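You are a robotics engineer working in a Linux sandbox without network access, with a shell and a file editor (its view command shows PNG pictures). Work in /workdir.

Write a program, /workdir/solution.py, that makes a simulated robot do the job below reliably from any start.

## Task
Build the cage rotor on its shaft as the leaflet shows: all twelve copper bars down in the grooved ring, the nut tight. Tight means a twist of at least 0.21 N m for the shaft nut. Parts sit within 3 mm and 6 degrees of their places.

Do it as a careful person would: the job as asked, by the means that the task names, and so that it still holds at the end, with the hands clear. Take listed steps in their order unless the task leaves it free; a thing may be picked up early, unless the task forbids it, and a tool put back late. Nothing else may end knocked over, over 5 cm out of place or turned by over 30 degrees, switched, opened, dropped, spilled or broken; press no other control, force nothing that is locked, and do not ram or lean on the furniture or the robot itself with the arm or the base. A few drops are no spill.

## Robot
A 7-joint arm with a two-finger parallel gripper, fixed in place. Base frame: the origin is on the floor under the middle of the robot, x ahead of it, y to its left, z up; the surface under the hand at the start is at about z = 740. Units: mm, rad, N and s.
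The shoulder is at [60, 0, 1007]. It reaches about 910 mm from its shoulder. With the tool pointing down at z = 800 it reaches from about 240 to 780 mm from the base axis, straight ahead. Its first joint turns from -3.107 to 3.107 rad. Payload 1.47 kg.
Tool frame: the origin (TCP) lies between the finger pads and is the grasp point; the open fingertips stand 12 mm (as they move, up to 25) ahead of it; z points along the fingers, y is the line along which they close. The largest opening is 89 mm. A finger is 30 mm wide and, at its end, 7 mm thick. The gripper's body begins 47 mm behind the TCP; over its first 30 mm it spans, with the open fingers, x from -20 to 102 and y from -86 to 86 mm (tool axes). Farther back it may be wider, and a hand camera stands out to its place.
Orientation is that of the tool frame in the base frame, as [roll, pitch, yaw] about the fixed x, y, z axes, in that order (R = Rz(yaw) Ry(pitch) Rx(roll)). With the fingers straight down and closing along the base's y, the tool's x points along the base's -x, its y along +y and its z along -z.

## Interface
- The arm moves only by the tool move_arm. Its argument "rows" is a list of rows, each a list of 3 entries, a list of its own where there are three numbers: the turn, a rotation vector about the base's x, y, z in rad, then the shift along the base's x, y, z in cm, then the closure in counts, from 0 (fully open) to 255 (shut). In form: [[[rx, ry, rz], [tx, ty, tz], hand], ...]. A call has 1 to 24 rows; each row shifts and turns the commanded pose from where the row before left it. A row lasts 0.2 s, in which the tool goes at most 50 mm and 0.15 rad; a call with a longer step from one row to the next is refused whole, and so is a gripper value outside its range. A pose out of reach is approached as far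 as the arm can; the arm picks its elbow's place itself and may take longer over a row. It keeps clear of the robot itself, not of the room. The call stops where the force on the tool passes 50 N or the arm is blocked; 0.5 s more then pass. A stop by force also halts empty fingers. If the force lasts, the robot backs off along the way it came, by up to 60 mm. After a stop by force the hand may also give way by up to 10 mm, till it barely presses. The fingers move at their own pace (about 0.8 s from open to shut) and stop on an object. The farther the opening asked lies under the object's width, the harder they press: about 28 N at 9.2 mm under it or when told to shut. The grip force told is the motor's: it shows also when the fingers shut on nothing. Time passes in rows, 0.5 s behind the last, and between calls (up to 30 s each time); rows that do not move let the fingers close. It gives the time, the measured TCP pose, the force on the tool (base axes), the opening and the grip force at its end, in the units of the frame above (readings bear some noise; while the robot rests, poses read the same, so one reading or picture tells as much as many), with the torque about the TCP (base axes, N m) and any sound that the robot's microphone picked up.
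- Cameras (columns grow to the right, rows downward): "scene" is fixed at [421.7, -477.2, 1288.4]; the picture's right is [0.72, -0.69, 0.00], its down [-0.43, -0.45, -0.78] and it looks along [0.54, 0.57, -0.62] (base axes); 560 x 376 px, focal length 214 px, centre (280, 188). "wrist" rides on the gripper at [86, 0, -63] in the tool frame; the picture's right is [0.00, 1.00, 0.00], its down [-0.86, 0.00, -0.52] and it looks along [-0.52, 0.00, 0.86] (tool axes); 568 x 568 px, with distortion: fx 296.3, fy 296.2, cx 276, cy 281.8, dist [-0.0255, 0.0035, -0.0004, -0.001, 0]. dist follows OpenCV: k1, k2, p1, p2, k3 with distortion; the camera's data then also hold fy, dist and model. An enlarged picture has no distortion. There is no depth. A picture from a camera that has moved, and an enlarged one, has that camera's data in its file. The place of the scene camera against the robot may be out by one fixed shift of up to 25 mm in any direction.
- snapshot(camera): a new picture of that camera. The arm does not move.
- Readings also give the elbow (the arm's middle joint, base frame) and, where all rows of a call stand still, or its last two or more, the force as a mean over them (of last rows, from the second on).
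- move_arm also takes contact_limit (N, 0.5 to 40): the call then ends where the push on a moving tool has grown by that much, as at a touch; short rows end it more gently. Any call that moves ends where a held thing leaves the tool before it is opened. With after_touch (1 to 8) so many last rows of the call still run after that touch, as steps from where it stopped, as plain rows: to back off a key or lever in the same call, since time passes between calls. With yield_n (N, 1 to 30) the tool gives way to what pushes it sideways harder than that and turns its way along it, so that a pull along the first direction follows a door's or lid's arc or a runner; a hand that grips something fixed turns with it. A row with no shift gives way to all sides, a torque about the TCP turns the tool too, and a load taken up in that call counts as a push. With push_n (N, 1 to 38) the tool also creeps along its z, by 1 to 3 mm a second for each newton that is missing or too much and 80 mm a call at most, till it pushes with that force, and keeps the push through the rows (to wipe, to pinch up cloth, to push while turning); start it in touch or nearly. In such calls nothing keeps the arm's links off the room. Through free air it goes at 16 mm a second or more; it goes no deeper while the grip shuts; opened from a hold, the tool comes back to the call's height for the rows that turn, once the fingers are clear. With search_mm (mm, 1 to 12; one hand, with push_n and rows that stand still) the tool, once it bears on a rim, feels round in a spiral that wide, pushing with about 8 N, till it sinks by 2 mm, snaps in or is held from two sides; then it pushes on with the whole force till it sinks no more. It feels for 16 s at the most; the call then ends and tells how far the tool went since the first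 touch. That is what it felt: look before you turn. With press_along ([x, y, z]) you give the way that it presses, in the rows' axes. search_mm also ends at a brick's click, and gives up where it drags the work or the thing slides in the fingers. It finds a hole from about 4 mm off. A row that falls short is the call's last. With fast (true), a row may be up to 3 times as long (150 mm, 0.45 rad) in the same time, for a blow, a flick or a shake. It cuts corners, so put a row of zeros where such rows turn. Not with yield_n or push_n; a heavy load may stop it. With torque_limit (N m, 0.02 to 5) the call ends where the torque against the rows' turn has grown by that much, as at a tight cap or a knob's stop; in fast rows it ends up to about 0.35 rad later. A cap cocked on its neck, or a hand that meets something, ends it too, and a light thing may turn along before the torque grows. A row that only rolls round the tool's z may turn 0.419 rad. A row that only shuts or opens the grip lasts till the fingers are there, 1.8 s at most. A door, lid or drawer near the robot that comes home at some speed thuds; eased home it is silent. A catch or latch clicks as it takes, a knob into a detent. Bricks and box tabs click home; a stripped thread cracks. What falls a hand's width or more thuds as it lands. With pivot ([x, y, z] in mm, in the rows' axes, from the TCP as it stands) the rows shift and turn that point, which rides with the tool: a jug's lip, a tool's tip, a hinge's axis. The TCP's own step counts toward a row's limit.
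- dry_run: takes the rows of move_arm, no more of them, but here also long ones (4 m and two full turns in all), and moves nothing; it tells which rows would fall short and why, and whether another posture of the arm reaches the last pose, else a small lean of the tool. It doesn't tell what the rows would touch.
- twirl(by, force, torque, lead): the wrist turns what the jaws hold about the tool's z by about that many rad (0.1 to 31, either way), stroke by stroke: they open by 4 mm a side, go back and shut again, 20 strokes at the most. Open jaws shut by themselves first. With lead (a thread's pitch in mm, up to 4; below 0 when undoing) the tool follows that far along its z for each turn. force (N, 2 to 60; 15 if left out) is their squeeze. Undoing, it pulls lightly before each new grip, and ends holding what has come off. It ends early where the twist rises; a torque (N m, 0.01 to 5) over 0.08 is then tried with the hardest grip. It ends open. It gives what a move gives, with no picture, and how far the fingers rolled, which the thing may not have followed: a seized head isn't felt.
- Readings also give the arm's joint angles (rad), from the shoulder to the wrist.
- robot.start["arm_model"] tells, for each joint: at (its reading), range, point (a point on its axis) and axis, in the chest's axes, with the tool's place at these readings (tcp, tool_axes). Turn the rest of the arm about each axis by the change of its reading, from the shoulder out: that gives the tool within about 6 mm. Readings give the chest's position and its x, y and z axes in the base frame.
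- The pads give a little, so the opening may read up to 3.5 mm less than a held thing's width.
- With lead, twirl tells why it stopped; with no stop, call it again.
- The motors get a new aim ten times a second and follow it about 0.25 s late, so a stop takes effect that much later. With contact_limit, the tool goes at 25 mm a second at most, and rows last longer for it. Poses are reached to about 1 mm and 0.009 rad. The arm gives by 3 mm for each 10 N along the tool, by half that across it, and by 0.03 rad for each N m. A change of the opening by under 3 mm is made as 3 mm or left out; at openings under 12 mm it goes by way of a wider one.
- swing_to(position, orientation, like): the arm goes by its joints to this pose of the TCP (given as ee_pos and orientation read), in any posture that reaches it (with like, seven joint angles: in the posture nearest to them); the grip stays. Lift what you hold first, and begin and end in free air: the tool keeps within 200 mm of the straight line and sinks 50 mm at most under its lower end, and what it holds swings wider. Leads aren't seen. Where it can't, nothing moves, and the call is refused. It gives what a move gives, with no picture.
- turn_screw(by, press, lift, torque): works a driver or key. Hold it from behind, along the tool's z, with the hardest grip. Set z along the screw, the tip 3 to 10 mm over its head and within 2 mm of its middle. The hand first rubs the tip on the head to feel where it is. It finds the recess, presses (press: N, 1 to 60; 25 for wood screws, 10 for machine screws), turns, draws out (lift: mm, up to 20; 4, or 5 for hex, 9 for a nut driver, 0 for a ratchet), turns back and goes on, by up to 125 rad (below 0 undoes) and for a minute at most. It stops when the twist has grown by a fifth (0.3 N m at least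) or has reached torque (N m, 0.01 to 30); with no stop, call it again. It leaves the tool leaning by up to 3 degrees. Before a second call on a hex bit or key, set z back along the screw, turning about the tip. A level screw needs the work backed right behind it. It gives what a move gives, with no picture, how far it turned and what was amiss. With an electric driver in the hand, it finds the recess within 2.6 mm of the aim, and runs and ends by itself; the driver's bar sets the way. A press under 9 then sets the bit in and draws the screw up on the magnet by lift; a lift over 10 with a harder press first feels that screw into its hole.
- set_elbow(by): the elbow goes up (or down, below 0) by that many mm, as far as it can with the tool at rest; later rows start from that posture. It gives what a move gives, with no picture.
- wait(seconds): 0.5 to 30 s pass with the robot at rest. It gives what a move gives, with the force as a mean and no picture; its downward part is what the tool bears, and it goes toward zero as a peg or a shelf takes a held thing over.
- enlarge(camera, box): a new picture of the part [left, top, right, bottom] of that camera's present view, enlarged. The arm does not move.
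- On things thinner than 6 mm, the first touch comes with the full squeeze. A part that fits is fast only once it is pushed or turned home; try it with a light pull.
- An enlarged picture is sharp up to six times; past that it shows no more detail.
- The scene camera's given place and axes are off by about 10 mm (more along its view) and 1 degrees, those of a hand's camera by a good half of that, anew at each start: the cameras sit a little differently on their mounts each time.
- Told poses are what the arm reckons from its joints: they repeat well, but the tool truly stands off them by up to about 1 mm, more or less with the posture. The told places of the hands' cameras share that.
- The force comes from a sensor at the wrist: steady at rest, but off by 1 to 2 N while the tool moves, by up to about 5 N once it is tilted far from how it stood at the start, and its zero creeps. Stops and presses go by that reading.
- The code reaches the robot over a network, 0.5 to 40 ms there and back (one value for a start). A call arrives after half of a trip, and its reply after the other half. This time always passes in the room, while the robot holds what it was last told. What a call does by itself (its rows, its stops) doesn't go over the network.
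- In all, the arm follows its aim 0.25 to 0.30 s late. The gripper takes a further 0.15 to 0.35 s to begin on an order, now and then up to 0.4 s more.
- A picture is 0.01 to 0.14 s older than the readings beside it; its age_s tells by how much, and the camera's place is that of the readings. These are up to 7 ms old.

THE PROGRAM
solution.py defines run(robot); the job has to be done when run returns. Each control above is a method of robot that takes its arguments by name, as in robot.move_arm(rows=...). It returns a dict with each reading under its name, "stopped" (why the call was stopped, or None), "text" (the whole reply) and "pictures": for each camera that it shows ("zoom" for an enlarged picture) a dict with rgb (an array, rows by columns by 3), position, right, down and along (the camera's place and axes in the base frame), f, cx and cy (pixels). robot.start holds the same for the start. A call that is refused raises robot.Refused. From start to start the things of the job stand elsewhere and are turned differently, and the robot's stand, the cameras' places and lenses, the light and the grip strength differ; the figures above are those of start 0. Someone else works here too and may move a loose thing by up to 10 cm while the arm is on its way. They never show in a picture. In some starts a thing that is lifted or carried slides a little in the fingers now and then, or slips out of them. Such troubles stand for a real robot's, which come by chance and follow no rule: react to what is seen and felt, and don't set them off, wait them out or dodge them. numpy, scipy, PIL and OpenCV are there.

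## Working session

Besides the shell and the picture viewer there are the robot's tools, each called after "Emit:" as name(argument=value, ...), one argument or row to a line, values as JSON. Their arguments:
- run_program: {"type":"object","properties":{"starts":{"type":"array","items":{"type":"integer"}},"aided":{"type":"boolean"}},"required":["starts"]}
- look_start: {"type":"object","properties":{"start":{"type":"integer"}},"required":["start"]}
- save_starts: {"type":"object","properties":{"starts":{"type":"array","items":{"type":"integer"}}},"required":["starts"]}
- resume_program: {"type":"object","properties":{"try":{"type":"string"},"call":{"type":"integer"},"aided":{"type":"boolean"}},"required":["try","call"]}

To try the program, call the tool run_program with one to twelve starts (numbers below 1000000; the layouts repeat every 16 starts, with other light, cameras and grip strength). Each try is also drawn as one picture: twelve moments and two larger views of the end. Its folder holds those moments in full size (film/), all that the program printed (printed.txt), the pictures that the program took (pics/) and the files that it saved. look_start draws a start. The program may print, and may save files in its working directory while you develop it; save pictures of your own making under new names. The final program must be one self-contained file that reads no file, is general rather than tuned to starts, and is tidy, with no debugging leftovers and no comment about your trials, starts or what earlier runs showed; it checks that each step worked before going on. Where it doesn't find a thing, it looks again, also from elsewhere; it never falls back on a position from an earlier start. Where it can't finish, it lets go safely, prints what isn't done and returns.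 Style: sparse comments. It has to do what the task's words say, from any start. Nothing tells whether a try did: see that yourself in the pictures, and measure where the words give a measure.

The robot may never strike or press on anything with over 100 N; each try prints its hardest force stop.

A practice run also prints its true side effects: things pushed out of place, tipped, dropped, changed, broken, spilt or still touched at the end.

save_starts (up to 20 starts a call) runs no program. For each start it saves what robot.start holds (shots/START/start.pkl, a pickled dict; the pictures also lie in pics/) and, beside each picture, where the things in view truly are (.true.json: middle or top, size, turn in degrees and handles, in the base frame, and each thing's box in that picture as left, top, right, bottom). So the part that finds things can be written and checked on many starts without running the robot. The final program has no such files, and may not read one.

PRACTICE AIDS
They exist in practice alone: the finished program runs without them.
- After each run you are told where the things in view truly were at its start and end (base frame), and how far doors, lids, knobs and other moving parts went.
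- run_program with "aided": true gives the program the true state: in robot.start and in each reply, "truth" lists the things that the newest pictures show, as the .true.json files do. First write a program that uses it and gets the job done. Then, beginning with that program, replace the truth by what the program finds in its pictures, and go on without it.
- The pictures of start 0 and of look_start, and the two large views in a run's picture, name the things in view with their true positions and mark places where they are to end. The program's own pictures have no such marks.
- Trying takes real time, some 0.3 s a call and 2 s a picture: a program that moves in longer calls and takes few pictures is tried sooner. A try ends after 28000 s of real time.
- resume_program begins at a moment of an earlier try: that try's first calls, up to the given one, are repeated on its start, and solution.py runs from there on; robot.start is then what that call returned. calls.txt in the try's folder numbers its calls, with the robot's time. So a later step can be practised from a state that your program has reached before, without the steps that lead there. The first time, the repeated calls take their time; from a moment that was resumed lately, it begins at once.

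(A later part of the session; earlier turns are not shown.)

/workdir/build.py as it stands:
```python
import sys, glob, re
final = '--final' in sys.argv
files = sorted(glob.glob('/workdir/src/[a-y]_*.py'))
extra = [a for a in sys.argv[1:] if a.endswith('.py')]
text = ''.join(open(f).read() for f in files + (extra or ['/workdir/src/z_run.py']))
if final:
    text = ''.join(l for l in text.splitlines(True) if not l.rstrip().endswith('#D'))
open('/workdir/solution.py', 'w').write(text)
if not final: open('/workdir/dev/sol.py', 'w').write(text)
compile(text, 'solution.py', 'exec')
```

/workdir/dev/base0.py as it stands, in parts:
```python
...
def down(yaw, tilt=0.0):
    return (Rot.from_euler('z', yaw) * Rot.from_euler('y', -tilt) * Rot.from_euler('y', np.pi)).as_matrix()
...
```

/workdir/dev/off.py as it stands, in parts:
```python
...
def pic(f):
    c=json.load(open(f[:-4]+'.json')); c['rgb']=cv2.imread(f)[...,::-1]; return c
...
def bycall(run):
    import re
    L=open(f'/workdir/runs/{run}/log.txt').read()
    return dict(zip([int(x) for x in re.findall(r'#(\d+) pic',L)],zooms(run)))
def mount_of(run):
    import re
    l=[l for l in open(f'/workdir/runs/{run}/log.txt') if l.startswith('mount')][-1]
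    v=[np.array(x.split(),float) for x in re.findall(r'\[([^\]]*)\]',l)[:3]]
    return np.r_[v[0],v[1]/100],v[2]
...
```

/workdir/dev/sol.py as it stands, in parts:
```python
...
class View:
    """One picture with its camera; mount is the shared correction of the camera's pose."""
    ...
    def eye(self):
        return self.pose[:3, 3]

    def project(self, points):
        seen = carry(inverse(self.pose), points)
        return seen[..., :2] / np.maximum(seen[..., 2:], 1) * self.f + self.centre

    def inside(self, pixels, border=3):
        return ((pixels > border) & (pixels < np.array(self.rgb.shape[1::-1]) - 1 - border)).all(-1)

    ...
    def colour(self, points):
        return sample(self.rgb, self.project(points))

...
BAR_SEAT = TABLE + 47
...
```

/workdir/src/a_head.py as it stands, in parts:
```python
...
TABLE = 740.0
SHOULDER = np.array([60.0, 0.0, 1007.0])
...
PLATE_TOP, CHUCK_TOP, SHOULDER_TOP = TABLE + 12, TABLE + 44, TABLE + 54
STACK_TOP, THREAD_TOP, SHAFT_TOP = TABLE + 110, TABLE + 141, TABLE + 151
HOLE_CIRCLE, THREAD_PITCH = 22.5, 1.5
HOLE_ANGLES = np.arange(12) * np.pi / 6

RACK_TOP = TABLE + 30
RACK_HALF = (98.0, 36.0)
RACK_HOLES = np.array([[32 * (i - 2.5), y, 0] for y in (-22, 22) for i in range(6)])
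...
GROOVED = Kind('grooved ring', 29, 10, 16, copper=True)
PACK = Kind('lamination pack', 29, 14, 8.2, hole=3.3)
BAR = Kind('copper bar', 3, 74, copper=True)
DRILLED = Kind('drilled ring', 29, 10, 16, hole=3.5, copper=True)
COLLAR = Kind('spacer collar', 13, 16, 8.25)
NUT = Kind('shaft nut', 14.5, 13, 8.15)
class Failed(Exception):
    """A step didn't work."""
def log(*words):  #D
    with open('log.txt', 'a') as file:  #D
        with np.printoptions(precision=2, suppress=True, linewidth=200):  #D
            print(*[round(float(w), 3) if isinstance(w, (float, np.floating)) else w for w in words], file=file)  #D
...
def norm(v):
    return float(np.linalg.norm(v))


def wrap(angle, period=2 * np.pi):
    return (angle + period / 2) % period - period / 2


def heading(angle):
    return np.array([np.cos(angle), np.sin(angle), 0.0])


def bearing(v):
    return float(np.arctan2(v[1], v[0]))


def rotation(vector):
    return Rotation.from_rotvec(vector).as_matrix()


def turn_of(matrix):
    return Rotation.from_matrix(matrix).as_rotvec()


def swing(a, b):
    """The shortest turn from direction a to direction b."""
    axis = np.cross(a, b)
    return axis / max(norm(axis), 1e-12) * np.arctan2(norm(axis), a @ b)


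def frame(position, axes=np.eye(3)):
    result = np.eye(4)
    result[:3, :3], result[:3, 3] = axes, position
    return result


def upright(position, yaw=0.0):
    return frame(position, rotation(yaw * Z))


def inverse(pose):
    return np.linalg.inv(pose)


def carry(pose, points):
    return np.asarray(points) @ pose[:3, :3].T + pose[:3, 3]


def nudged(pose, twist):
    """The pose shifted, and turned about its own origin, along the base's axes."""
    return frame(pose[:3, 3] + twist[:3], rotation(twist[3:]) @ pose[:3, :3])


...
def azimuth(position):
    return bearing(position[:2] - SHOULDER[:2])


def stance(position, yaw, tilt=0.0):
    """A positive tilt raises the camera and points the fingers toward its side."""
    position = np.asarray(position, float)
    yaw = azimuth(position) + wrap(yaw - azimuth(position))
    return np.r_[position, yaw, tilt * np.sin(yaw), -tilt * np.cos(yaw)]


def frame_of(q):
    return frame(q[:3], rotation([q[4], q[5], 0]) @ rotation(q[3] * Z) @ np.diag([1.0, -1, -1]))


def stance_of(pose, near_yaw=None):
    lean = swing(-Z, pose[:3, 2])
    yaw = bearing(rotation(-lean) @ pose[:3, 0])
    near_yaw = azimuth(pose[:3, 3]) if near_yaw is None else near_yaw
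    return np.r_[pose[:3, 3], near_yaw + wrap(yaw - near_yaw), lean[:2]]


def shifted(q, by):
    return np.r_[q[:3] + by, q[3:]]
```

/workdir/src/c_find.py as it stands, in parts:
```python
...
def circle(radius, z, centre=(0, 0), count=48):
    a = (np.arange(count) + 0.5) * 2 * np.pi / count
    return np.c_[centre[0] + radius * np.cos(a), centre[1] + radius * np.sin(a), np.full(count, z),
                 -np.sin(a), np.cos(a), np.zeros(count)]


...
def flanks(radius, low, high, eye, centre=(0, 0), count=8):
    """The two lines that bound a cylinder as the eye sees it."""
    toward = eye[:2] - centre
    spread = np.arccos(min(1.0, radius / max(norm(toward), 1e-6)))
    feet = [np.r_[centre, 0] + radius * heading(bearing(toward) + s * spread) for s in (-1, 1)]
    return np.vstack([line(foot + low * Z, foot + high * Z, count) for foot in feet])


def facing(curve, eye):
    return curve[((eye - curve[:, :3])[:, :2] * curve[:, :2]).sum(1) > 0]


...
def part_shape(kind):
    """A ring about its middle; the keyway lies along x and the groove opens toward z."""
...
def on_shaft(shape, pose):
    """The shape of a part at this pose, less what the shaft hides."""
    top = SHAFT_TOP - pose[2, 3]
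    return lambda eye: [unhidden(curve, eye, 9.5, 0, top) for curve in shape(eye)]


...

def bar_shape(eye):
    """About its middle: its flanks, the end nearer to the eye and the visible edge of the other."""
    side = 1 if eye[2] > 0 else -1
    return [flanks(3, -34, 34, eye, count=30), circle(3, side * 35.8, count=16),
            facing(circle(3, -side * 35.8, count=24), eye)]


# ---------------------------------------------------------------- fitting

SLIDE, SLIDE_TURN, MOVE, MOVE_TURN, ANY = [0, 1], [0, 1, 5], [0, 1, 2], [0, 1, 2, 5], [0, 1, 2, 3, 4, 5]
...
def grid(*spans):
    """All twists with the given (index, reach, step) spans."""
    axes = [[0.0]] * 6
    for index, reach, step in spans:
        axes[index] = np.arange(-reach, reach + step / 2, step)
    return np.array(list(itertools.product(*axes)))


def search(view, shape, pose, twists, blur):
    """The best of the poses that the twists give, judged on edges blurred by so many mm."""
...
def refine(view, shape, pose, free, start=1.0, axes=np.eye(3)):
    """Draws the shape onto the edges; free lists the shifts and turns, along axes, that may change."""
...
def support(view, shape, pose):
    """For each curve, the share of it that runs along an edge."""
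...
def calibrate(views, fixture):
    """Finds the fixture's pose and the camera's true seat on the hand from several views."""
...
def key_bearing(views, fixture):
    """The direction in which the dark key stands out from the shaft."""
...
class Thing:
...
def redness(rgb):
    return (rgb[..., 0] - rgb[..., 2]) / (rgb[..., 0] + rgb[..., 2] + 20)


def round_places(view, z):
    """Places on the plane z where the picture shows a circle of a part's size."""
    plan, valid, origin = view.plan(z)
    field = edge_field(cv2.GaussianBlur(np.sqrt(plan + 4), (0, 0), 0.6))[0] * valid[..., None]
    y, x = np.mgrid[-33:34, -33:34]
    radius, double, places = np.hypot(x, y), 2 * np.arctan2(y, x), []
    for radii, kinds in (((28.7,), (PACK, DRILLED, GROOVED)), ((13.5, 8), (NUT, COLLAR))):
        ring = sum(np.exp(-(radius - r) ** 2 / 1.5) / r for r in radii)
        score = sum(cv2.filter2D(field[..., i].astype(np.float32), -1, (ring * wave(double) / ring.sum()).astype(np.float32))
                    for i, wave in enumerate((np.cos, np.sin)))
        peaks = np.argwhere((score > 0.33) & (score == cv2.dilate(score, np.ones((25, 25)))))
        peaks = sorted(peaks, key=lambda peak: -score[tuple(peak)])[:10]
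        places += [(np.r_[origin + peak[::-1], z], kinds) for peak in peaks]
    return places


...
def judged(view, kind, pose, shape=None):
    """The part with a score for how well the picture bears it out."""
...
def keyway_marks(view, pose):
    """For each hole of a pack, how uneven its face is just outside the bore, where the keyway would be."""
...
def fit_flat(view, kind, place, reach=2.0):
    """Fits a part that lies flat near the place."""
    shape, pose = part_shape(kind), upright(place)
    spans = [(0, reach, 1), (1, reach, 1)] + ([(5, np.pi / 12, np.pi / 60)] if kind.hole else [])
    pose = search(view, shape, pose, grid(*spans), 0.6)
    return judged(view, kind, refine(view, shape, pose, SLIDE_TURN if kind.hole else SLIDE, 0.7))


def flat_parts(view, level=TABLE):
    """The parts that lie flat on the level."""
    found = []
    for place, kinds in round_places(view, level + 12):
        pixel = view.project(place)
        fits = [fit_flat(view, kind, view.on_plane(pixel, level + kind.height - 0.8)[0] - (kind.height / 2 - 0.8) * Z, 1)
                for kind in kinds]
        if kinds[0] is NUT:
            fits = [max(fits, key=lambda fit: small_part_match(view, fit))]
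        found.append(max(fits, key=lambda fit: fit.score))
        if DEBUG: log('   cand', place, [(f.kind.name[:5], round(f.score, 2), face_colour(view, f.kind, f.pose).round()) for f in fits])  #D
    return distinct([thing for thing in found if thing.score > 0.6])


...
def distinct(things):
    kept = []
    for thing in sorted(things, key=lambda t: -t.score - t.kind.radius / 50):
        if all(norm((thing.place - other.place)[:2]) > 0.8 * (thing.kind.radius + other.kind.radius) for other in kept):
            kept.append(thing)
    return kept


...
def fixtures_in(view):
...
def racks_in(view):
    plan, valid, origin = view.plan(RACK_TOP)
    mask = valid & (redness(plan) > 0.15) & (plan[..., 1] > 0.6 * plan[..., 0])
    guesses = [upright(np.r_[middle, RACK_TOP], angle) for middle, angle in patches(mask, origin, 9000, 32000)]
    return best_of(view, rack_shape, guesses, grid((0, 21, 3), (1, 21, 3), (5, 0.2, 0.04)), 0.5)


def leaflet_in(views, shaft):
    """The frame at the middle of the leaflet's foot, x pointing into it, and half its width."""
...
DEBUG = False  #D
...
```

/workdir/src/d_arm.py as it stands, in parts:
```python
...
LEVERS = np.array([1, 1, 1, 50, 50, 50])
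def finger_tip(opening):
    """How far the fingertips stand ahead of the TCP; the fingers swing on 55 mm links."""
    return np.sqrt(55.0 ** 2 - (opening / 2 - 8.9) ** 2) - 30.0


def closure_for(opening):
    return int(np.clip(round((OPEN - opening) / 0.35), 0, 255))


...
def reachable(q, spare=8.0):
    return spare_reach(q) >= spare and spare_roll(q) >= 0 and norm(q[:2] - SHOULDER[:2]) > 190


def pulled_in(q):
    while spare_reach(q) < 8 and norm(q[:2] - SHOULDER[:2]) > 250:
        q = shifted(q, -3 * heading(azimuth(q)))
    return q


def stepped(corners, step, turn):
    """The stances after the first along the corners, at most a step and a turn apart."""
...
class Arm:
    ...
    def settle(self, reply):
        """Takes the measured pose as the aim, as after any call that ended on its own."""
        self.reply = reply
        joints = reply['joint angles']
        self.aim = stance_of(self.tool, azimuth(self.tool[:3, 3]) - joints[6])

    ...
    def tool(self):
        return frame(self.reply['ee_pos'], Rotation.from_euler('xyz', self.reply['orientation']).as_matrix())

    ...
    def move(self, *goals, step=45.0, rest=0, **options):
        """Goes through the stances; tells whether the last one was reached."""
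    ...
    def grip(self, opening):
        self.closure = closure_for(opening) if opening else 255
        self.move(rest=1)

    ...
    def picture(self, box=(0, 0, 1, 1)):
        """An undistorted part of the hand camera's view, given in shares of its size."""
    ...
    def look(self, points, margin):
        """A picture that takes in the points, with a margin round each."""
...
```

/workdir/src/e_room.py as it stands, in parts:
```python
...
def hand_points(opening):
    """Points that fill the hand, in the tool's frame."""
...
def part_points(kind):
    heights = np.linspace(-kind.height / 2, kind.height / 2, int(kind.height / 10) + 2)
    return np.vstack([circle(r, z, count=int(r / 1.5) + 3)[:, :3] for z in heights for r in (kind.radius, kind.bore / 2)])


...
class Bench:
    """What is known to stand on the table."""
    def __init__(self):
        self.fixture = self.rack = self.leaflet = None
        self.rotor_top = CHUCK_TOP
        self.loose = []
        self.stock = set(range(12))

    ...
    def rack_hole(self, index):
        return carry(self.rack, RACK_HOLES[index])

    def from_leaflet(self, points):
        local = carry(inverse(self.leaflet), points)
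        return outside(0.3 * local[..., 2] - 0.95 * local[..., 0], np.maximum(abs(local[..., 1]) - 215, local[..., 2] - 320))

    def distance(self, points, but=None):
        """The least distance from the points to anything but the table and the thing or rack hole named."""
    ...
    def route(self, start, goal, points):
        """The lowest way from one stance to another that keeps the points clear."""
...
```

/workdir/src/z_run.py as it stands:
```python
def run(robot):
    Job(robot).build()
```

```bash
cd /workdir && cp src/f_job.py dev/f_job_v2.txt && cat > src/f_job.py <<'E'
# ---------------------------------------------------------------- handling

BAR_GRIP, BAR_ASIDE = 19.0, 7.0
STIFFNESS = 6.7
DITHER = [[0, 0, 0], [0.7, 0, 0.02], [-0.7, 0, -0.02], [0, 0.8, 0.05], [0, -0.8, -0.05], [1.5, 0, 0.09], [-1.5, 0, -0.09]]


class Lost(Failed):
    """A thing isn't where it was last seen, or has left the hand."""


def ring_grasp(thing, yaw, tilt):
    """The stance that takes a flat ring by its rim, with the pads' lowest corner just off the table."""
    kind = thing.kind
    tip, gap = finger_tip(2 * kind.radius), 1.5 if tilt else 4.0 if kind is COLLAR else 2.0
    corner = tip * np.sin(tilt) - 15 * np.cos(tilt)
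    ahead = corner + min(15 * np.cos(tilt), 0.25 * kind.height / max(np.tan(tilt), 1e-6))
    rise = gap - kind.height / 2 + tip * np.cos(tilt) + 15 * np.sin(tilt)
    return stance(thing.place - ahead * heading(yaw) + rise * Z, yaw, tilt)


def gripping(point, held_at, yaw, tilt):
    """The stance that has the point at a given place in the tool's frame."""
    q = stance(point, yaw, tilt)
    return shifted(q, -frame_of(q)[:3, :3] @ held_at)


class Hand:
    """Moves about the bench, looks at things, takes them and puts them down."""

    def __init__(self, robot):
        self.robot, self.arm, self.bench = robot, Arm(robot), Bench()
        self.held = None
        self.key = self.holes = 0.0

    # ------------------------------------------------------------ moving

    def load(self):
        points = hand_points(self.arm.opening)
        return np.vstack([points, carry(self.held.pose, part_points(self.held.kind))]) if self.held else points

    def check_hold(self):
        if self.held and abs(self.arm.opening - 2 * self.held.kind.radius + 0.5) > 3.5:
            kind, self.held = self.held.kind, None
            raise Lost(f'the {kind.name} is not in the hand')

    def go(self, *goals, **options):
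        done = self.arm.move(*goals, **options)
        self.check_hold()
        return done

    def feel(self, *goals, limit=8, step=5):
        """Goes truly through the stances, slowly, and stops at a touch."""
        return self.go(*(goal - self.arm.drift for goal in goals), step=step, contact_limit=limit, rest=1)

    def travel(self, goal):
        for _ in range(3):
            if self.go(*self.bench.route(self.arm.aim, goal, self.load()), rest=1):
                return
        raise Failed('the arm cannot get there')

    def rise(self, by):
        self.go(*(pulled_in(q) for q in stepped([self.arm.aim, shifted(self.arm.aim, by * Z)], 45, 1)), rest=1)

    def rise_to(self, height):
        """Goes up till all of the hand and its load is over that height."""
        missing = height - carry(frame_of(self.arm.aim), self.load())[:, 2].min()
        if missing > 0:
            self.rise(missing)

    def holding(self, pose):
        """The stance that puts the held part at the pose."""
        return stance_of(pose @ inverse(self.held.pose))

    def shut_on(self, thing):
        pose = inverse(frame_of(self.arm.aim + self.arm.drift)) @ thing.pose
        pose[1, 3] = 0
        self.arm.grip(2 * thing.kind.radius - 11)
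        self.held = Thing(thing.kind, pose)
        self.check_hold()

    def let_go(self):
        width, self.held = 2 * self.held.kind.radius, None
        self.arm.grip(width + 9)

    # ------------------------------------------------------------ looking round

    def overview(self, turn, radius):
        views = []
        for angle in sorted(np.array([0.38, -0.15, -0.68]) + turn, key=lambda a: a * np.sign(-self.arm.aim[1])):
            goal = stance(np.r_[SHOULDER[:2], 1100] + radius * heading(angle), angle, 0.62)
            if self.bench.fixture is None:
                self.arm.move(goal, rest=1)
            else:
                self.travel(goal)
            views += [self.arm.picture(box) for box in ((0, 0, 0.58, 0.58), (0.42, 0, 1, 0.58), (0.25, 0.35, 0.75, 0.85))]
        return views

    def find_fixture(self, views):
        found = [entry for view in views for entry in fixtures_in(view)]
        if not found:
            raise Lost('the fixture was not found')
        pose = max(found, key=lambda entry: entry[0])[1]
        fixture = upright(np.r_[pose[:2, 3], TABLE], bearing(pose[:, 0]))
        shaft, sights = fixture[:3, 3] * [1, 1, 0], []
        side = np.sign(self.arm.aim[3] - azimuth(shaft)) or 1
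        for turn, back, up in ((2.6, 0, 60), (1.3, 30, 60), (0, 0, 75), (0, 40, 60), (-1.3, -10, 85), (-2.6, 40, 60)):
            yaw = azimuth(shaft) + side * turn
            self.arm.move(pulled_in(stance(shaft + (SHAFT_TOP + up) * Z + back * heading(yaw), yaw)), rest=1)
            sights.append(self.arm.look([shaft + SHAFT_TOP * Z, shaft + PLATE_TOP * Z], np.array([[30], [75]])))
        self.bench.fixture = calibrate(sights, fixture)
        if self.bench.fixture is None:
            self.arm.mount[:] = 0
            raise Lost('the shaft could not be measured')
        self.key = self.holes = key_bearing(sights, self.bench.fixture)
        log('key at', np.degrees(self.key))  #D

    def take_stock(self, views):
        bench = self.bench
        if bench.leaflet is None:
            bench.leaflet = leaflet_in(views, bench.shaft)
        racks = [entry for view in views for entry in racks_in(view)]
        if racks:
            pose = max(racks, key=lambda entry: entry[0])[1]
            bench.rack = upright(np.r_[pose[:2, 3], RACK_TOP], bearing(pose[:, 0]))
            bench.stock = {i for i in range(12) if stands_in(views, bench.rack_hole(i))}
        bench.loose = []
        things = [thing for view in views for thing in flat_parts(view)]
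        bench.loose = distinct([t for t in things if t.score > 0.75 and bench.distance(t.place[None]) > 8])
        log('rack', bench.rack[:3, 3], bench.stock, 'loose', [(t.kind.name[:5], t.place[:2].round(1).tolist(), round(t.score, 2)) for t in bench.loose])  #D

    def survey(self, enough):
        """Looks over the table, and again from elsewhere till enough() holds."""
        for turn, radius in ((0, 380), (0.25, 460), (-0.27, 300), (0.6, 340), (-0.55, 440)):
            views = self.overview(turn, radius)
            try:
                if self.bench.fixture is None:
                    self.find_fixture(views)
            except Lost:
                continue
            self.take_stock(views)
            if enough():
                return True
        return False

    def lying(self, kind):
        return [thing for thing in self.bench.loose if thing.kind is kind]

    # ------------------------------------------------------------ looking closely

    def look_at_flat(self, thing):
        """Corrects a flat part's pose from close by."""
        kind = thing.kind
        view = self.arm.look(thing.place, kind.radius + 16)
        seen = fit_flat(view, kind, thing.place, 8)
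        if seen.score > 0.6:
            seen = judged(view, kind, refine(view, part_shape(kind), seen.pose, MOVE_TURN, 0.4))
        log('flat', kind.name, seen.place, seen.place - thing.place, seen.score)  #D
        if seen.score < 0.7:
            raise Lost(f'the {kind.name} is not where it was')
        thing.pose = upright(np.r_[seen.place[:2], thing.place[2]], bearing(seen.pose[:, 0]))
        if kind is PACK:
            marks = keyway_marks(view, seen.pose)
            log('   keyway', np.sort(marks)[::-1][:3])  #D
            thing.pose = thing.pose @ upright([0, 0, 0], HOLE_ANGLES[marks.argmax()])

    def look_in_hand(self):
        """Corrects the held part's pose in the hand."""
        kind = self.held.kind
        if kind is BAR:
            view = self.arm.look(carry(self.arm.tool @ self.held.pose, [37 * Z, -42 * Z]), 9)
            seen = fit_held_bar(view, self.held.pose)
        else:
            view = self.arm.look(carry(self.arm.tool, self.held.place), kind.radius + 10)
            seen = fit_held_ring(view, kind, self.held.pose)
        pose = inverse(view.tool) @ seen.pose
        log('in hand', kind.name, seen.score, pose[:3, 3], pose[:3, 3] - self.held.place, np.degrees(turn_of(pose[:3, :3] @ self.held.pose[:3, :3].T)))  #D
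        if seen.score > 0.55:
            self.held.pose = pose

    # ------------------------------------------------------------ rings on the table

    def seat_yaw(self, thing, grasp):
        """The tool's yaw at the shaft, counted from its easiest, for a part taken with this grasp."""
        if thing.kind is not PACK:
            return 0.0
        return wrap(grasp[3] + self.key - bearing(thing.pose[:, 0]) - azimuth(self.bench.shaft))

    def choose_grasp(self, thing):
        """The stance and opening with the most room, upright where the arm reaches that far."""
        width, options = 2 * thing.kind.radius, []
        hands = {slack: hand_points(width + slack) for slack in (16, 8)}
        for tilt in np.radians([0, 12, 20, 28, 34, 40, 46, 52]):
            for turn in np.arange(-2.8, 2.81, 0.14):
                q = ring_grasp(thing, azimuth(thing.place) + turn, tilt)
                if not (reachable(q, 10) and reachable(shifted(q, 30 * Z), 10)):
                    continue
                cost = 0.6 * abs(turn) + 0.4 * abs(self.seat_yaw(thing, q)) + (8 + 4 * tilt if tilt else 0)
                if not tilt and abs(self.seat_yaw(thing, q)) > 2.7:
                    continue
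                for slack, points in hands.items():
                    room = self.bench.room(q, points, thing)
                    options.append((cost + 2 * (slack < 10) + max(0, 8 - room) + 30 * (room < 1), room, q, width + slack))
            if options and min(option[0] for option in options) < 8 + 4 * tilt:
                break
        best = min(options, key=lambda option: option[0], default=None)
        if best is None or best[1] < 0:
            raise Failed(f'there is no way to take the {thing.kind.name}')
        log('grasp', thing.kind.name, *best)  #D
        return best[2:]

    def pick(self, thing):
        grasp, opening = self.choose_grasp(thing)
        self.arm.closure = closure_for(opening)
        self.travel(pulled_in(shifted(grasp, 90 * Z)))
        self.look_at_flat(thing)
        grasp, opening = self.choose_grasp(thing)
        self.arm.closure = closure_for(opening)
        self.travel(pulled_in(shifted(grasp, 50 * Z)))
        if not self.feel(shifted(grasp, 30 * Z), grasp):
            raise Lost(f'something is in the way of the {thing.kind.name}')
        self.look_at_flat(thing)
        grasp = ring_grasp(thing, grasp[3], norm(grasp[4:]))
        if norm((grasp - self.arm.aim - self.arm.drift)[:3]) > 1.5:
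            self.feel(grasp)
        self.bench.loose.remove(thing)
        self.shut_on(thing)
        self.rise(30)
        return grasp

    def set_down(self):
        """Puts the held ring on a free spot within easy reach."""
        kind, here, spots = self.held.kind, self.arm.aim, []
        lying = frame_of(here) @ self.held.pose
        level = rotation(swing(lying[:3, 2], Z)) @ lying[:3, :3]
        for radius, angle in itertools.product(np.arange(340, 660, 25), np.arange(-0.9, 0.7, 0.06)):
            place = np.r_[SHOULDER[:2], TABLE + kind.height / 2] + radius * heading(angle)
            room = self.bench.distance(np.array([place, place + 60 * Z]))
            if room > kind.radius + 25 and self.bench.near_shaft(place):
                spots.append((norm(place[:2] - here[:2]) + 6 * max(0, 110 - room), angle, place))
        for _, angle, place in sorted(spots, key=lambda spot: spot[0]):
            pose = frame(place, rotation((angle - here[3]) * Z) @ level)
            q = self.holding(pose)
            if reachable(q) and self.bench.room(q, hand_points(2 * kind.radius + 10)) > 12:
                break
        else:
            raise Failed('there is no free spot on the table')
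        self.travel(shifted(q, 25 * Z))
        self.feel(shifted(q, -2 * Z), limit=4, step=3)
        self.let_go()
        self.bench.loose.append(Thing(kind, pose))
        self.rise(40)
        return self.bench.loose[-1]

    def take_ring(self, kind):
        """Takes a part of the kind with the tool upright, by way of a nearer spot if need be."""
        if not self.lying(kind) and not self.survey(lambda: self.lying(kind)):
            raise Failed(f'no {kind.name} was found')
        thing = min(self.lying(kind), key=lambda t: norm(t.place[:2] - SHOULDER[:2]) + 2000 * (1 - t.score))
        for _ in range(3):
            if norm(self.pick(thing)[4:]) < 0.01:
                return
            thing = self.set_down()
        raise Failed(f'the {kind.name} cannot be taken from above')

    # ------------------------------------------------------------ bars in the rack

    def bar_grasp(self, top, index, near_yaw):
        points, options = hand_points(17), []
        for tilt in np.radians([0, 7, 14, 21, 28, 35]):
            for turn in np.arange(-2.8, 2.81, 0.1):
                q = gripping(top, [-BAR_ASIDE, 0, finger_tip(6) - BAR_GRIP], azimuth(top) + turn, tilt)
                if reachable(q) and reachable(shifted(q, 40 * Z)):
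                    room = self.bench.room(q, points, index)
                    options.append((abs(q[3] - near_yaw) + 30 * tilt + 3 * max(0, 5 - room), q))
            if options and min(option[0] for option in options) < 6 + 30 * tilt:
                break
        if not options:
            raise Failed('a bar stands out of reach')
        return min(options, key=lambda option: option[0])[1]

    def take_from_rack(self, near_yaw):
        bench = self.bench
        index = min(bench.stock, key=lambda i: norm(bench.rack_hole(i)[:2] - SHOULDER[:2]))
        top = bench.rack_hole(index) + (BAR_IN_RACK + BAR.height - RACK_TOP) * Z
        grasp = self.bar_grasp(top, index, near_yaw)
        self.arm.closure = closure_for(17)
        self.travel(shifted(grasp, 38 * Z))
        bar = fit_standing_bar(self.arm.look([top, top - 50 * Z], 10), top, RACK_TOP, grid((0, 6, 0.5), (1, 6, 0.5)), SLIDE)
        log('bar', index, bar.place + 37 * Z - top, bar.score, grasp[3:])  #D
        if bar.score < 0.65:
            raise Lost('a bar is not where it was')
        grasp = shifted(grasp, bar.place + 37 * Z - top)
        if not self.feel(shifted(grasp, 25 * Z), grasp, limit=6):
            raise Lost('something is in the way of a bar')
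        bench.stock.discard(index)
        self.shut_on(bar)
        self.rise(40)

    # ------------------------------------------------------------ feeding parts in

    def feed(self, wanted, entry, lowest):
        """Lowers the held part from the entry to lowest(); wanted(height) is the stance that has its underside there."""
        self.travel(wanted(entry + 18))
        self.look_in_hand()
        self.go(wanted(entry + 4) - self.arm.drift, rest=1)
        free, deepest, tries = self.arm.force, np.inf, 0
        while tries < len(DITHER):
            if self.held.kind is not BAR or deepest > entry - 2:
                self.look_in_hand()
            else:
                self.arm.picture((0.4, 0.4, 0.6, 0.6))
            floor, (along, across, turn) = lowest(), DITHER[tries]
            bottom = floor + (self.arm.aim + self.arm.drift - wanted(floor))[2]
            give = (self.arm.force - free) * [1, 1, 0] / STIFFNESS
            aside = np.r_[give + rotation(self.arm.aim[3] * Z) @ [along, across, 0], turn * bool(self.held.kind.hole), 0, 0]
            log('   feed from', bottom, 'to', floor, 'fix', (wanted(bottom) - self.arm.aim - self.arm.drift) * LEVERS, 'aside', aside)  #D
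            self.feel(wanted(bottom) + aside, wanted(floor) + aside, step=4)
            bottom = floor + (self.arm.aim + self.arm.drift - wanted(floor))[2]
            if bottom < floor + 2:
                return True
            log('TOUCH at', bottom, self.arm.force - free)  #D
            tries, deepest = 0 if bottom < deepest - 3 and deepest < np.inf else tries + 1, min(deepest, bottom)
            self.rise(3)
        return False


E
cat > src/g_build.py <<'E'
# ---------------------------------------------------------------- the job

TIGHT = 0.32


class Job(Hand):
    def __init__(self, robot):
        super().__init__(robot)
        self.empty = set(range(12))
        self.done = 0

    def recover(self, trouble):
        """Gets clear after a surprise; what was known of the loose things no longer counts."""
        print(f'{trouble}; looking again')
        log('LOST', trouble)  #D
        self.rise_to(SHAFT_TOP + 10)
        self.bench.doubt = True

    def refresh(self, enough):
        if self.bench.doubt or not enough():
            self.bench.doubt = False
            return self.survey(enough)
        return True

    # ------------------------------------------------------------ rings

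    def over_shaft(self, bottom):
        """The stance that holds the ring level on the shaft's axis, turned to fit, its underside at that height."""
        kind = self.held.kind
        easiest = frame_of(stance([0, 0, 0], azimuth(self.bench.shaft))) @ self.held.pose
        yaw = bearing(easiest[:, 0])
        if kind.hole:
            yaw += wrap(self.holes - yaw, 2 * np.pi if kind is PACK else np.pi / 6)
        return self.holding(upright(self.bench.shaft + (bottom + kind.height / 2) * Z, yaw))

    def release_height(self, seat):
        """How low the held ring can be taken before the hand meets the shaft or the rotor."""
        points = carry(frame_of(self.over_shaft(seat)), hand_points(2 * self.held.kind.radius + 2))
        return seat + max(0.3, self.bench.headroom(points))

    def look_on_shaft(self, kind, seat):
        """The ring of that kind on the shaft, on its seat or higher; None if there is none."""
        shaft, height = self.bench.shaft, seat + kind.height / 2
        if norm((self.arm.aim[:3] - shaft)[:2]) > 15:
            self.travel(stance(shaft + (SHAFT_TOP + 45) * Z, azimuth(shaft)))
        view = self.arm.look([shaft + height * Z, shaft + (height + 12) * Z], kind.radius + 8)
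        seen = fit_on_shaft(view, kind, upright(shaft + height * Z, self.holes), 3)
        if seen.score < 0.75:
            self.travel(stance(shaft + (SHAFT_TOP + 70) * Z, azimuth(shaft)))
            view = self.arm.look([shaft + height * Z, shaft + (SHAFT_TOP + 10) * Z], kind.radius + 10)
            seen = fit_on_shaft(view, kind, upright(shaft + height * Z, self.holes), SHAFT_TOP - seat)
        log('on shaft', kind.name, seen.score, seen.place - shaft - height * Z, np.degrees(wrap(bearing(seen.pose[:, 0]) - self.holes, np.pi / 6)))  #D
        return seen if seen.score > 0.7 else None

    def take_back(self, thing):
        """Takes a ring that hangs too high off the shaft again."""
        yaw = azimuth(self.bench.shaft)
        grasp = ring_grasp(thing, yaw, 0)
        self.arm.closure = closure_for(2 * thing.kind.radius + 16)
        self.travel(np.r_[grasp[:2], SHAFT_TOP + 45, grasp[3:]])
        self.feel(grasp)
        self.shut_on(thing)
        self.rise_to(SHAFT_TOP + 8)
        self.set_down()

    def mount(self, kind, seat):
        for _ in range(6):
            try:
                self.refresh(lambda: self.lying(kind))
                self.take_ring(kind)
                if not self.feed(self.over_shaft, SHAFT_TOP, lambda: self.release_height(seat)):
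                    self.rise_to(SHAFT_TOP + 8)
                    self.set_down()
                    continue
                self.let_go()
                self.rise_to(SHAFT_TOP + 18)
            except Lost as trouble:
                self.recover(trouble)
            seen = self.look_on_shaft(kind, seat)
            if seen is None:
                self.bench.doubt = True
            elif seen.place[2] - kind.height / 2 < seat + 2.5:
                self.bench.rotor_top = max(self.bench.rotor_top, seat + kind.height)
                if kind is PACK:
                    self.holes += wrap(bearing(seen.pose[:, 0]) - self.holes, np.pi / 6) / 2
                return
            else:
                self.take_back(seen)
        raise Failed(f'the {kind.name} would not go on')

    # ------------------------------------------------------------ bars

    def hole(self, index):
        return self.bench.shaft + HOLE_CIRCLE * heading(self.holes + HOLE_ANGLES[index])

    def hole_yaw(self, index):
        easiest = azimuth(self.bench.shaft)
        return easiest + np.clip(wrap(self.holes + HOLE_ANGLES[index] - easiest), -2.7, 2.7)

    def bar_over(self, place, yaw, bottom):
        """The stance that stands the held bar upright at the place, the tool's x toward yaw."""
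        along = self.held.pose[:3, 2]
        q = stance(place, yaw, np.arctan2(along[0], -along[2]))
        return shifted(q, bottom * Z - frame_of(q)[:3, :3] @ carry(self.held.pose, -37 * Z))

    def bar_release(self, place, yaw):
        points = carry(frame_of(self.bar_over(place, yaw, BAR_SEAT)), hand_points(10))
        return BAR_SEAT + max(0.3, self.bench.headroom(points))

    def choose_hole(self, preferred):
        """The empty hole and yaw at which the held bar goes deepest."""
        options = []
        for index, turn in itertools.product(self.empty, np.arange(-3, 3.1, 0.25)):
            yaw = self.hole_yaw(index) + turn
            if all(reachable(self.bar_over(self.hole(index), yaw, z), 4) for z in (BAR_SEAT, STACK_TOP + 18)):
                cost = self.bar_release(self.hole(index), yaw) + 4 * abs(turn) + 2 * (index != preferred)
                options.append((cost, index, yaw))
        if not options:
            raise Failed('the bar cannot be brought over a hole')
        log('hole', *min(options))  #D
        return min(options)[1:]

    def over_hole(self, index, tips):
        return gripping(self.hole(index) + tips * Z, [-BAR_ASIDE, 0, finger_tip(6)], self.hole_yaw(index), 0)

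    def bar_top_in(self, index):
        """How high the bar in that hole stands; None if the hole is empty."""
        top = self.hole(index) + (BAR_SEAT + BAR.height) * Z
        for tips, reach in ((SHAFT_TOP + 15, 4), (SHAFT_TOP + 45, 62)):
            self.travel(self.over_hole(index, tips))
            view = self.arm.look([top - 12 * Z, top + reach * Z], 10)
            bar = fit_standing_bar(view, top + (reach / 2 - 1) * Z, STACK_TOP, grid((2, reach / 2 + 1, 0.4)), [2])
            log('bar in hole', index, bar.score, bar.place[2] + 37 - top[2])  #D
            if bar.score > 0.7:
                return bar.place[2] + BAR.height / 2
        return None

    def settle_bar(self, index):
        """Sees that the hole holds a bar, and pushes it down to the groove if it stands high."""
        home = BAR_SEAT + BAR.height
        for limit in (8, 14, 20, None):
            top = self.bar_top_in(index)
            if top is None:
                return False
            if top < home + 1.2:
                self.empty.discard(index)
                return True
            if limit:
                self.arm.grip(0)
                self.travel(self.over_hole(index, top + 6))
                self.feel(self.over_hole(index, home + 0.3), limit=limit, step=3)
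                self.rise_to(SHAFT_TOP + 15)
        raise Failed('a bar would not go down')

    def add_bar(self):
        for _ in range(6):
            index = min(self.empty, key=self.hole_yaw)
            try:
                if not self.refresh(lambda: self.bench.stock):
                    raise Failed('no further bar was found')
                self.take_from_rack(self.hole_yaw(index))
                index, yaw = self.choose_hole(index)
                place = self.hole(index)
                if not self.feed(lambda z: self.bar_over(place, yaw, z), STACK_TOP, lambda: self.bar_release(place, yaw)):
                    raise Failed('a bar would not go in')
                self.let_go()
                self.rise_to(SHAFT_TOP + 15)
            except Lost as trouble:
                self.recover(trouble)
            if self.settle_bar(index):
                self.bench.rotor_top = BAR_SEAT + BAR.height
                return
            self.bench.doubt = True
        raise Failed('a bar could not be put in')

    # ------------------------------------------------------------ the nut

    def twirl(self, by, lead):
        self.arm.settle(self.robot.twirl(by=by, force=20, torque=TIGHT, lead=lead))
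        self.arm.calls += 1  #D
        log(f'  #{self.arm.calls} twirl', self.arm.reply['time'], self.arm.aim, self.arm.reply['fingers rolled'], self.arm.reply['stopped'], self.arm.reply['text'][-200:].split('strokes')[-1])  #D
        self.arm.closure = closure_for(self.arm.opening)
        return 'twist' in (self.arm.reply['stopped'] or ''), abs(self.arm.reply['fingers rolled'])

    def tighten(self):
        shaft, seat = self.bench.shaft, STACK_TOP + COLLAR.height
        for _ in range(6):
            self.arm.closure = closure_for(2 * NUT.radius + 10)
            self.travel(stance(shaft + (SHAFT_TOP + 45) * Z, azimuth(shaft)))
            nut = self.look_on_shaft(NUT, seat)
            if nut is None:
                raise Failed('the nut is not on the shaft')
            bottom = max(seat, nut.place[2] - NUT.height / 2)
            grasp = stance(shaft + (bottom + 0.5 + finger_tip(2 * NUT.radius)) * Z, azimuth(shaft))
            self.feel(shifted(grasp, 15 * Z), grasp)
            self.arm.picture((0.4, 0.4, 0.6, 0.6))
            self.feel(grasp)
            tight, rolled = self.twirl(24, THREAD_PITCH)
            if tight and bottom > seat + 2 + rolled * THREAD_PITCH / (2 * np.pi):
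                self.twirl(-rolled - 2, -THREAD_PITCH)
                tight = False
            self.rise_to(SHAFT_TOP + 18)
            if tight and rolled < 0.2:
                return
        raise Failed('the nut did not come tight')

    # ------------------------------------------------------------ the whole

    def begin(self):
        self.arm.home()
        if not self.survey(lambda: self.lying(GROOVED)):
            raise Failed('the fixture or the grooved ring was not found')

    def steps(self):
        yield 'finding the parts', self.begin
        yield 'the grooved ring', lambda: self.mount(GROOVED, CHUCK_TOP)
        for i in range(4):
            yield f'pack {i + 1}', lambda i=i: self.mount(PACK, SHOULDER_TOP + i * PACK.height)
        for i in range(12):
            yield f'bar {i + 1}', self.add_bar
        yield 'the drilled ring', lambda: self.mount(DRILLED, STACK_TOP)
        yield 'the collar', lambda: self.mount(COLLAR, STACK_TOP)
        yield 'setting the nut on', lambda: self.mount(NUT, NUT_START)
        yield 'tightening the nut', self.tighten

    def build(self):
        steps = list(self.steps())
        try:
            for _, step in steps[self.done:]:
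                checkpoint(self)  #D
                step()
                self.done += 1
            print('The rotor is built and the nut is tight.')
        except (Failed, self.robot.Refused) as trouble:
            print(f'Stopped: {trouble}. Not done: {", ".join(name for name, _ in steps[self.done:])}.')
            log('STOPPED', trouble)  #D
        self.rise_to(SHAFT_TOP + 60)


def checkpoint(job):  #D
    import pickle  #D
    def plain(v):  #D
        if isinstance(v, Kind): return ('KIND', v.name)  #D
        if isinstance(v, (Thing, Bench, Arm)): return ('OBJ', type(v).__name__, {k: plain(x) for k, x in vars(v).items() if k not in ('robot', 'reply')})  #D
        if isinstance(v, list): return [plain(x) for x in v]  #D
        if isinstance(v, dict): return {k: (x[..., :0] if k == 'rgb' else plain(x)) for k, x in v.items()}  #D
        return v  #D
    log('=== STEP', job.done, 'after call', job.arm.calls)  #D
    pickle.dump({k: plain(v) for k, v in vars(job).items() if k != 'robot'}, open(f'state_{job.arm.calls}.pkl', 'wb'))  #D
#D
#D
E
python3 - <<'E'
p='/workdir/src/a_head.py'; s=open(p).read()
s=s.replace("HOLE_CIRCLE, THREAD_PITCH","BAR_SEAT, NUT_START = TABLE + 48, TABLE + 135\nHOLE_CIRCLE, THREAD_PITCH")
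s=s.replace("RACK_TOP = TABLE + 30","RACK_TOP, BAR_IN_RACK = TABLE + 30, TABLE + 6")
open(p,'w').write(s)
p='/workdir/src/d_arm.py'; s=open(p).read()
s=s.replace("self.closure = closure_for(opening) if opening else 255","self.closure = closure_for(opening)")
open(p,'w').write(s)
p='/workdir/src/e_room.py'; s=open(p).read()
s=s.replace("self.stock = set(range(12))","self.stock = set()\n        self.doubt = False")
s=s.replace("""    def from_leaflet(""","""    def near_shaft(self, place):
        offset = place[:2] - self.shaft[:2]
        return offset[0] > -200 and abs(offset[1]) < 400

    def headroom(self, points):
        \"\"\"How far the points have to be raised to clear the shaft and the rotor.\"\"\"
        radii = np.linalg.norm((points - self.shaft)[:, :2], axis=1)
        floor = np.select([radii < 8.5, radii < 10, radii < 31], [SHAFT_TOP + 3, THREAD_TOP + 1, self.rotor_top + 2], CHUCK_TOP)
        return (floor - points[:, 2]).max()

    def from_leaflet(""")
open(p,'w').write(s)
p='/workdir/src/c_find.py'; s=open(p).read()
a=s.index("def bar_shape"); b=s.index("# ---------------------------------------------------------------- fitting")
s=s[:a]+'''def held_bar_shape(eye):
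    """About its middle: the flanks under the fingers, the flat of its top and the edge of its foot."""
    return [flanks(3, -35, 3, eye, count=30), circle(2, 37, count=24), facing(circle(3, -36, count=40), eye)]


def standing_bar_shape(length):
    """The top of a bar that stands out by that length."""
    return lambda eye: [flanks(3, 38 - length, 35, eye, count=20), circle(2, 37, count=24),
                        -facing(-circle(3, 36, count=32), eye)]


'''+s[b:]
s=s.replace("def flat_parts(",'''def fit_held_ring(view, kind, held):
    """Fits a ring that should be at that pose in the tool's frame, but may have slid or swung."""
    axes, expected = view.tool[:3, :3], view.tool @ held
    shape, free = on_shaft(part_shape(kind), expected), ANY if kind.hole else [0, 1, 2, 3, 4]
    seen = judged(view, kind, refine(view, shape, expected, free, 1.0, axes), shape)
    if seen.score < 0.75:
        twists = grid((0, 9, 1.5), (2, 9, 1.5), (4, 0.4, 0.05)) @ np.kron(np.eye(2), axes).T
        other = refine(view, shape, search(view, shape, expected, twists, 1.0), free, 1.0, axes)
        seen = max(seen, judged(view, kind, other, shape), key=lambda thing: thing.score)
    return seen


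def fit_held_bar(view, held):
    """Fits a bar that should be at that pose in the tool's frame, but may have slid or swung."""
    axes, found = view.tool[:3, :3], []
    for wide in (False, True):
        pose = view.tool @ held
        if wide:
            twists = grid((0, 15, 1), (2, 15, 1), (4, 0.4, 0.04)) @ np.kron(np.eye(2), axes).T
            pose = search(view, held_bar_shape, pose, twists, 0.6)
        pose = refine(view, held_bar_shape, pose, [0, 1, 3], 1.0, axes)
        for _ in range(2):
            pose = refine(view, held_bar_shape, pose, [0, 2, 4], 0.6, axes)
        shares = support(view, held_bar_shape, pose)
        found.append(Thing(BAR, pose, (shares.mean() + shares.min()) / 2))
        if found[-1].score > 0.8:
            break
    return max(found, key=lambda thing: thing.score)


def fit_standing_bar(view, top, floor, twists, free):
    """Fits an upright bar whose top is near the given one."""
    pose = search(view, standing_bar_shape(10), upright(top - 37 * Z), twists, 0.3)
    shape = standing_bar_shape(max(6, pose[2, 3] + 37 - floor))
    pose = refine(view, shape, pose, free, 0.4)
    shares = support(view, shape, pose)
    copper = redness(np.median(view.colour(carry(pose, np.outer(np.linspace(28, 37, 10), Z))), axis=0)) > 0.2
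    return Thing(BAR, pose, (shares.mean() + shares.min()) / 2 * (1 if copper else 0.5))


def fit_on_shaft(view, kind, seated, reach):
    """Fits a ring on the shaft, up to that far over its seat."""
    spans = [(2, reach / 2 + 1.5, 0.5)] + ([(5, np.pi / 12, np.pi / 90)] if kind.hole else [])
    pose = search(view, on_shaft(part_shape(kind), seated), nudged(seated, np.r_[reach / 2 * Z, 0, 0, 0]), grid(*spans), 0.5)
    shape = on_shaft(part_shape(kind), pose)
    return judged(view, kind, refine(view, shape, pose, MOVE_TURN if kind.hole else MOVE, 0.8), shape)


def stands_in(views, hole):
    """Whether a bar stands in that hole of the rack."""
    marks = []
    for view in views:
        points = hole + np.outer(np.linspace(15, 48, 12), Z)
        if view.inside(view.project(points), 15).all():
            shifts = grid((0, 3, 1), (1, 3, 1))[:, :3]
            marks.append(max(coppery(view.colour(points + shift)).mean() for shift in shifts))
    if DEBUG: log('   stands', np.array(marks))  #D
    return bool(marks) and np.mean(marks) > 0.6


def flat_parts(''')
s=s.replace("def round_places(",'''def coppery(rgb):
    return (redness(rgb) > 0.25) & (rgb[..., 1] < 0.64 * rgb[..., 0])


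def round_places(''')
open(p,'w').write(s)
E
python3 build.py && cd dev && cat > s.py <<'E'
from off import *
import pickle
sol.DEBUG=False
for run,ns in (('008_start0',range(0,14)),('008_start0',range(367,379)),('005_start4',range(14)),('005_start9',range(14)),('005_start12',range(14))):
    m,f=mount_of(run); b=bycall(run)
    vs=[View(pic(b[n]),m) for n in ns if n in b][:9]
    pose=max([e for v in vs for e in racks_in(v)],key=lambda e:e[0])[1]
    rack=upright(np.r_[pose[:2,3],RACK_TOP],bearing(pose[:,0]))
    out=[]
    sol.log=lambda *w: out.append(w[1].round(1).tolist()); sol.DEBUG=True
    print(run,[int(stands_in(vs,carry(rack,h))) for h in RACK_HOLES]); print(out[:12]); sol.DEBUG=False
E
python3 s.py
```

```text
008_start0 [1, 1, 1, 1, 1, 1, 1, 1, 1, 1, 1, 1]
[[1.0, 1.0], [1.0, 1.0], [1.0, 1.0], [1.0, 1.0], [1.0, 1.0], [1.0, 1.0], [1.0, 1.0], [1.0, 1.0], [1.0, 1.0], [1.0, 1.0], [1.0, 1.0], [1.0, 1.0]]
008_start0 [0, 0, 0, 0, 0, 0, 0, 0, 0, 0, 0, 0]
[[0.0, 0.0], [0.0, 0.0], [0.0, 0.0], [0.0, 0.0], [0.0, 0.0], [0.0, 0.0], [0.0, 0.0], [0.0, 0.0], [0.0, 0.0], [0.0, 0.0], [0.0, 0.0], [0.0, 0.0]]Traceback (most recent call last):
  File "/workdir/dev/s.py", line 5, in <module>
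    m,f=mount_of(run); b=bycall(run)
        ~~~~~~~~^^^^^
  File "/workdir/dev/off.py", line 15, in mount_of
    l=[l for l in open(f'/workdir/runs/{run}/log.txt') if l.startswith('mount')][-1]
      ~~~~~~~~~~~~~~~~~~~~~~~~~~~~~~~~~~~~~~~~~~~~~~~~~~~~~~~~~~~~~~~~~~~~~~~~~~^^^^
IndexError: list index out of range
```

```bash
cd /workdir && python3 - <<'E'
p='/workdir/src/c_find.py'; s=open(p).read()
s=s.replace("""circle(2, 37, count=24),
                        -facing(-circle(3, 36, count=32), eye)]""","""circle(2, 37, count=24), circle(3, 36, count=32)]""")
open(p,'w').write(s)
E
python3 build.py && cd dev && cat > s.py <<'E'
from off import *
import pickle,re
run='008_start0'
b=bycall(run)
st=pickle.load(open(f'/workdir/runs/{run}/state_146.pkl','rb'))
cam=st['arm'][2]['camera']; m=st['arm'][2]['mount']; fx=st['bench'][2]['fixture']; holes=st['holes']; rack=st['bench'][2]['rack']
L=open(f'/workdir/runs/{run}/log.txt').read().split('\n')
shaft=fx[:3,3]*[1,1,0]
for i,l in enumerate(L):
    g=re.match(r'bar (\d+) ',l)
    if g:
        n=int(re.search(r'#(\d+)',L[i-1]).group(1)); top=carry(rack,RACK_HOLES[int(g.group(1))])+50*Z
        t=time.time(); bar=fit_standing_bar(View(pic(b[n]),m),top,RACK_TOP,grid((0,6,.5),(1,6,.5)),SLIDE)
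        print('rack',n,bar.place+37*Z-top,round(bar.score,2),round(time.time()-t,2))
ends=[int(x) for x in re.findall(r'STEP \d+ after call (\d+)','\n'.join(L))]
for n in ends[7:19]:
    v=View(pic(b[n]),m); yaw=bearing((v.told@inverse(cam))[:,0]); out=[]
    k=np.argmax(np.cos(holes+HOLE_ANGLES-yaw))
    for kk in (k,k+1):
      for reach in (4,62):
        top=shaft+HOLE_CIRCLE*heading(holes+kk*np.pi/6)+862*Z
        bar=fit_standing_bar(v,top+(reach/2-1)*Z,STACK_TOP,grid((2,reach/2+1,.4)),[2]); out+=[round(bar.score,2),round(bar.place[2]+37-862,1)]
    print('hole',n,np.array(out))
for n,kind,seat in zip(ends[1:7][0:5]+ends[19:21],[GROOVED,PACK,PACK,PACK,PACK,DRILLED,COLLAR],[784,794,808,822,836,850,850]): pass
for n,kind,seat in ((41,GROOVED,784),(59,PACK,794),(77,PACK,808),(104,PACK,822),(131,PACK,836),(334,DRILLED,850),(361,COLLAR,850),(41,PACK,794),(59,PACK,808),(104,PACK,836),(317,DRILLED,850),(334,COLLAR,850),(361,NUT,875)):
    v=View(pic(b[n]),m); w=upright(shaft+(seat+kind.height/2)*Z,holes); out=[]
    for reach in (3,SHAFT_TOP-seat):
        t=time.time(); s=fit_on_shaft(v,kind,w,reach); out+=[round(s.score,2),s.place-w[:3,3],round(time.time()-t,1)]
    print(n,kind.name,*out)
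E
python3 s.py
```

```text
rack 133 [ 0.7  -0.08  0.  ] 0.94 0.13
rack 148 [0.71 0.37 0.  ] 0.97 0.12
rack 163 [0.18 0.23 0.  ] 0.92 0.12
rack 178 [0.12 0.59 0.  ] 0.93 0.12
rack 197 [-0.41  0.61  0.  ] 0.94 0.12
rack 212 [-0.72  0.53  0.  ] 0.92 0.16
rack 227 [-0.31  0.21  0.  ] 0.92 0.13
rack 242 [-1.03  0.22  0.  ] 0.94 0.13
rack 257 [-1.27  0.02  0.  ] 0.91 0.2
rack 272 [-1.28  0.06  0.  ] 0.85 0.16
rack 289 [-0.73  0.25  0.  ] 0.98 0.22
rack 304 [-1.42  0.46  0.  ] 0.98 0.16
hole 146 [ 0.94  0.3   0.94  0.3   0.09 -2.4   0.12 21.5 ]
hole 161 [ 0.89  1.    0.89  1.    0.09 -1.8   0.06 45.4 ]
hole 176 [ 0.92  0.6   0.92  0.6   0.04 -0.4   0.09 17.3 ]
hole 195 [ 0.94  0.4   0.94  0.4   0.09 -2.6   0.06 43.7 ]
hole 210 [ 0.86  0.1   0.86  0.1   0.06 -1.8   0.03 45.3 ]
hole 225 [ 1.    0.    1.    0.    0.08 -2.4   0.12 16.9 ]
hole 240 [ 0.91  0.2   0.91  0.2   0.09 -2.6   0.14 18.  ]
hole 255 [ 0.56 -0.    0.56 -0.    0.02  0.    0.04 43.6 ]
hole 270 [ 0.89  0.4   0.89  0.4   0.04  3.9   0.08 23.6 ]
hole 287 [ 0.86  0.4   0.86  0.4   0.05  2.1   0.18 18.8 ]
hole 302 [ 0.97  0.5   0.97  0.5   0.08  4.9   0.08 40.  ]
hole 317 [ 0.87 -0.2   0.87 -0.2   0.82 -0.2   0.82 -0.2 ]
41 grooved ring 0.96 [-0.33  0.32 -0.16] 0.1 0.96 [-0.33  0.32 -0.16] 0.1
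59 lamination pack 1.0 [ 0.1  -0.21  0.99] 0.1 1.0 [ 0.1  -0.21  0.99] 0.3
77 lamination pack 0.9 [0.28 0.38 0.7 ] 0.1 0.9 [0.28 0.38 0.7 ] 0.3
104 lamination pack 0.99 [-0.12 -0.05  0.95] 0.1 0.99 [-0.12 -0.05  0.95] 0.3
131 lamination pack 0.98 [0.15 0.09 0.69] 0.3 0.98 [0.15 0.09 0.69] 0.3
334 drilled ring 0.91 [0.52 0.12 0.2 ] 0.2 0.91 [0.52 0.12 0.2 ] 0.3
361 spacer collar 1.0 [ 0.35 -0.07  1.19] 0.1 1.0 [ 0.35 -0.07  1.19] 0.1
41 lamination pack 0.16 [-0.67  0.3  -3.31] 0.1 0.34 [-1.15  0.28 -5.22] 0.2
59 lamination pack 0.38 [-0.2   0.92 -2.5 ] 0.1 0.39 [-0.19  0.9  -2.6 ] 0.3
104 lamination pack 0.35 [-0.2  -1.4  -4.87] 0.1 0.35 [-0.2  -1.4  -4.87] 0.2
317 drilled ring 0.1 [ 1.47 -0.77 -0.86] 0.1 0.1 [ 1.47 -0.77 -0.86] 0.2
334 spacer collar 0.27 [ 5.65 -1.89 11.93] 0.0 0.27 [ 5.65 -1.89 11.93] 0.0
361 shaft nut 0.15 [-5.85  0.43 -8.13] 0.0 0.15 [-5.85  0.43 -8.13] 0.1
```

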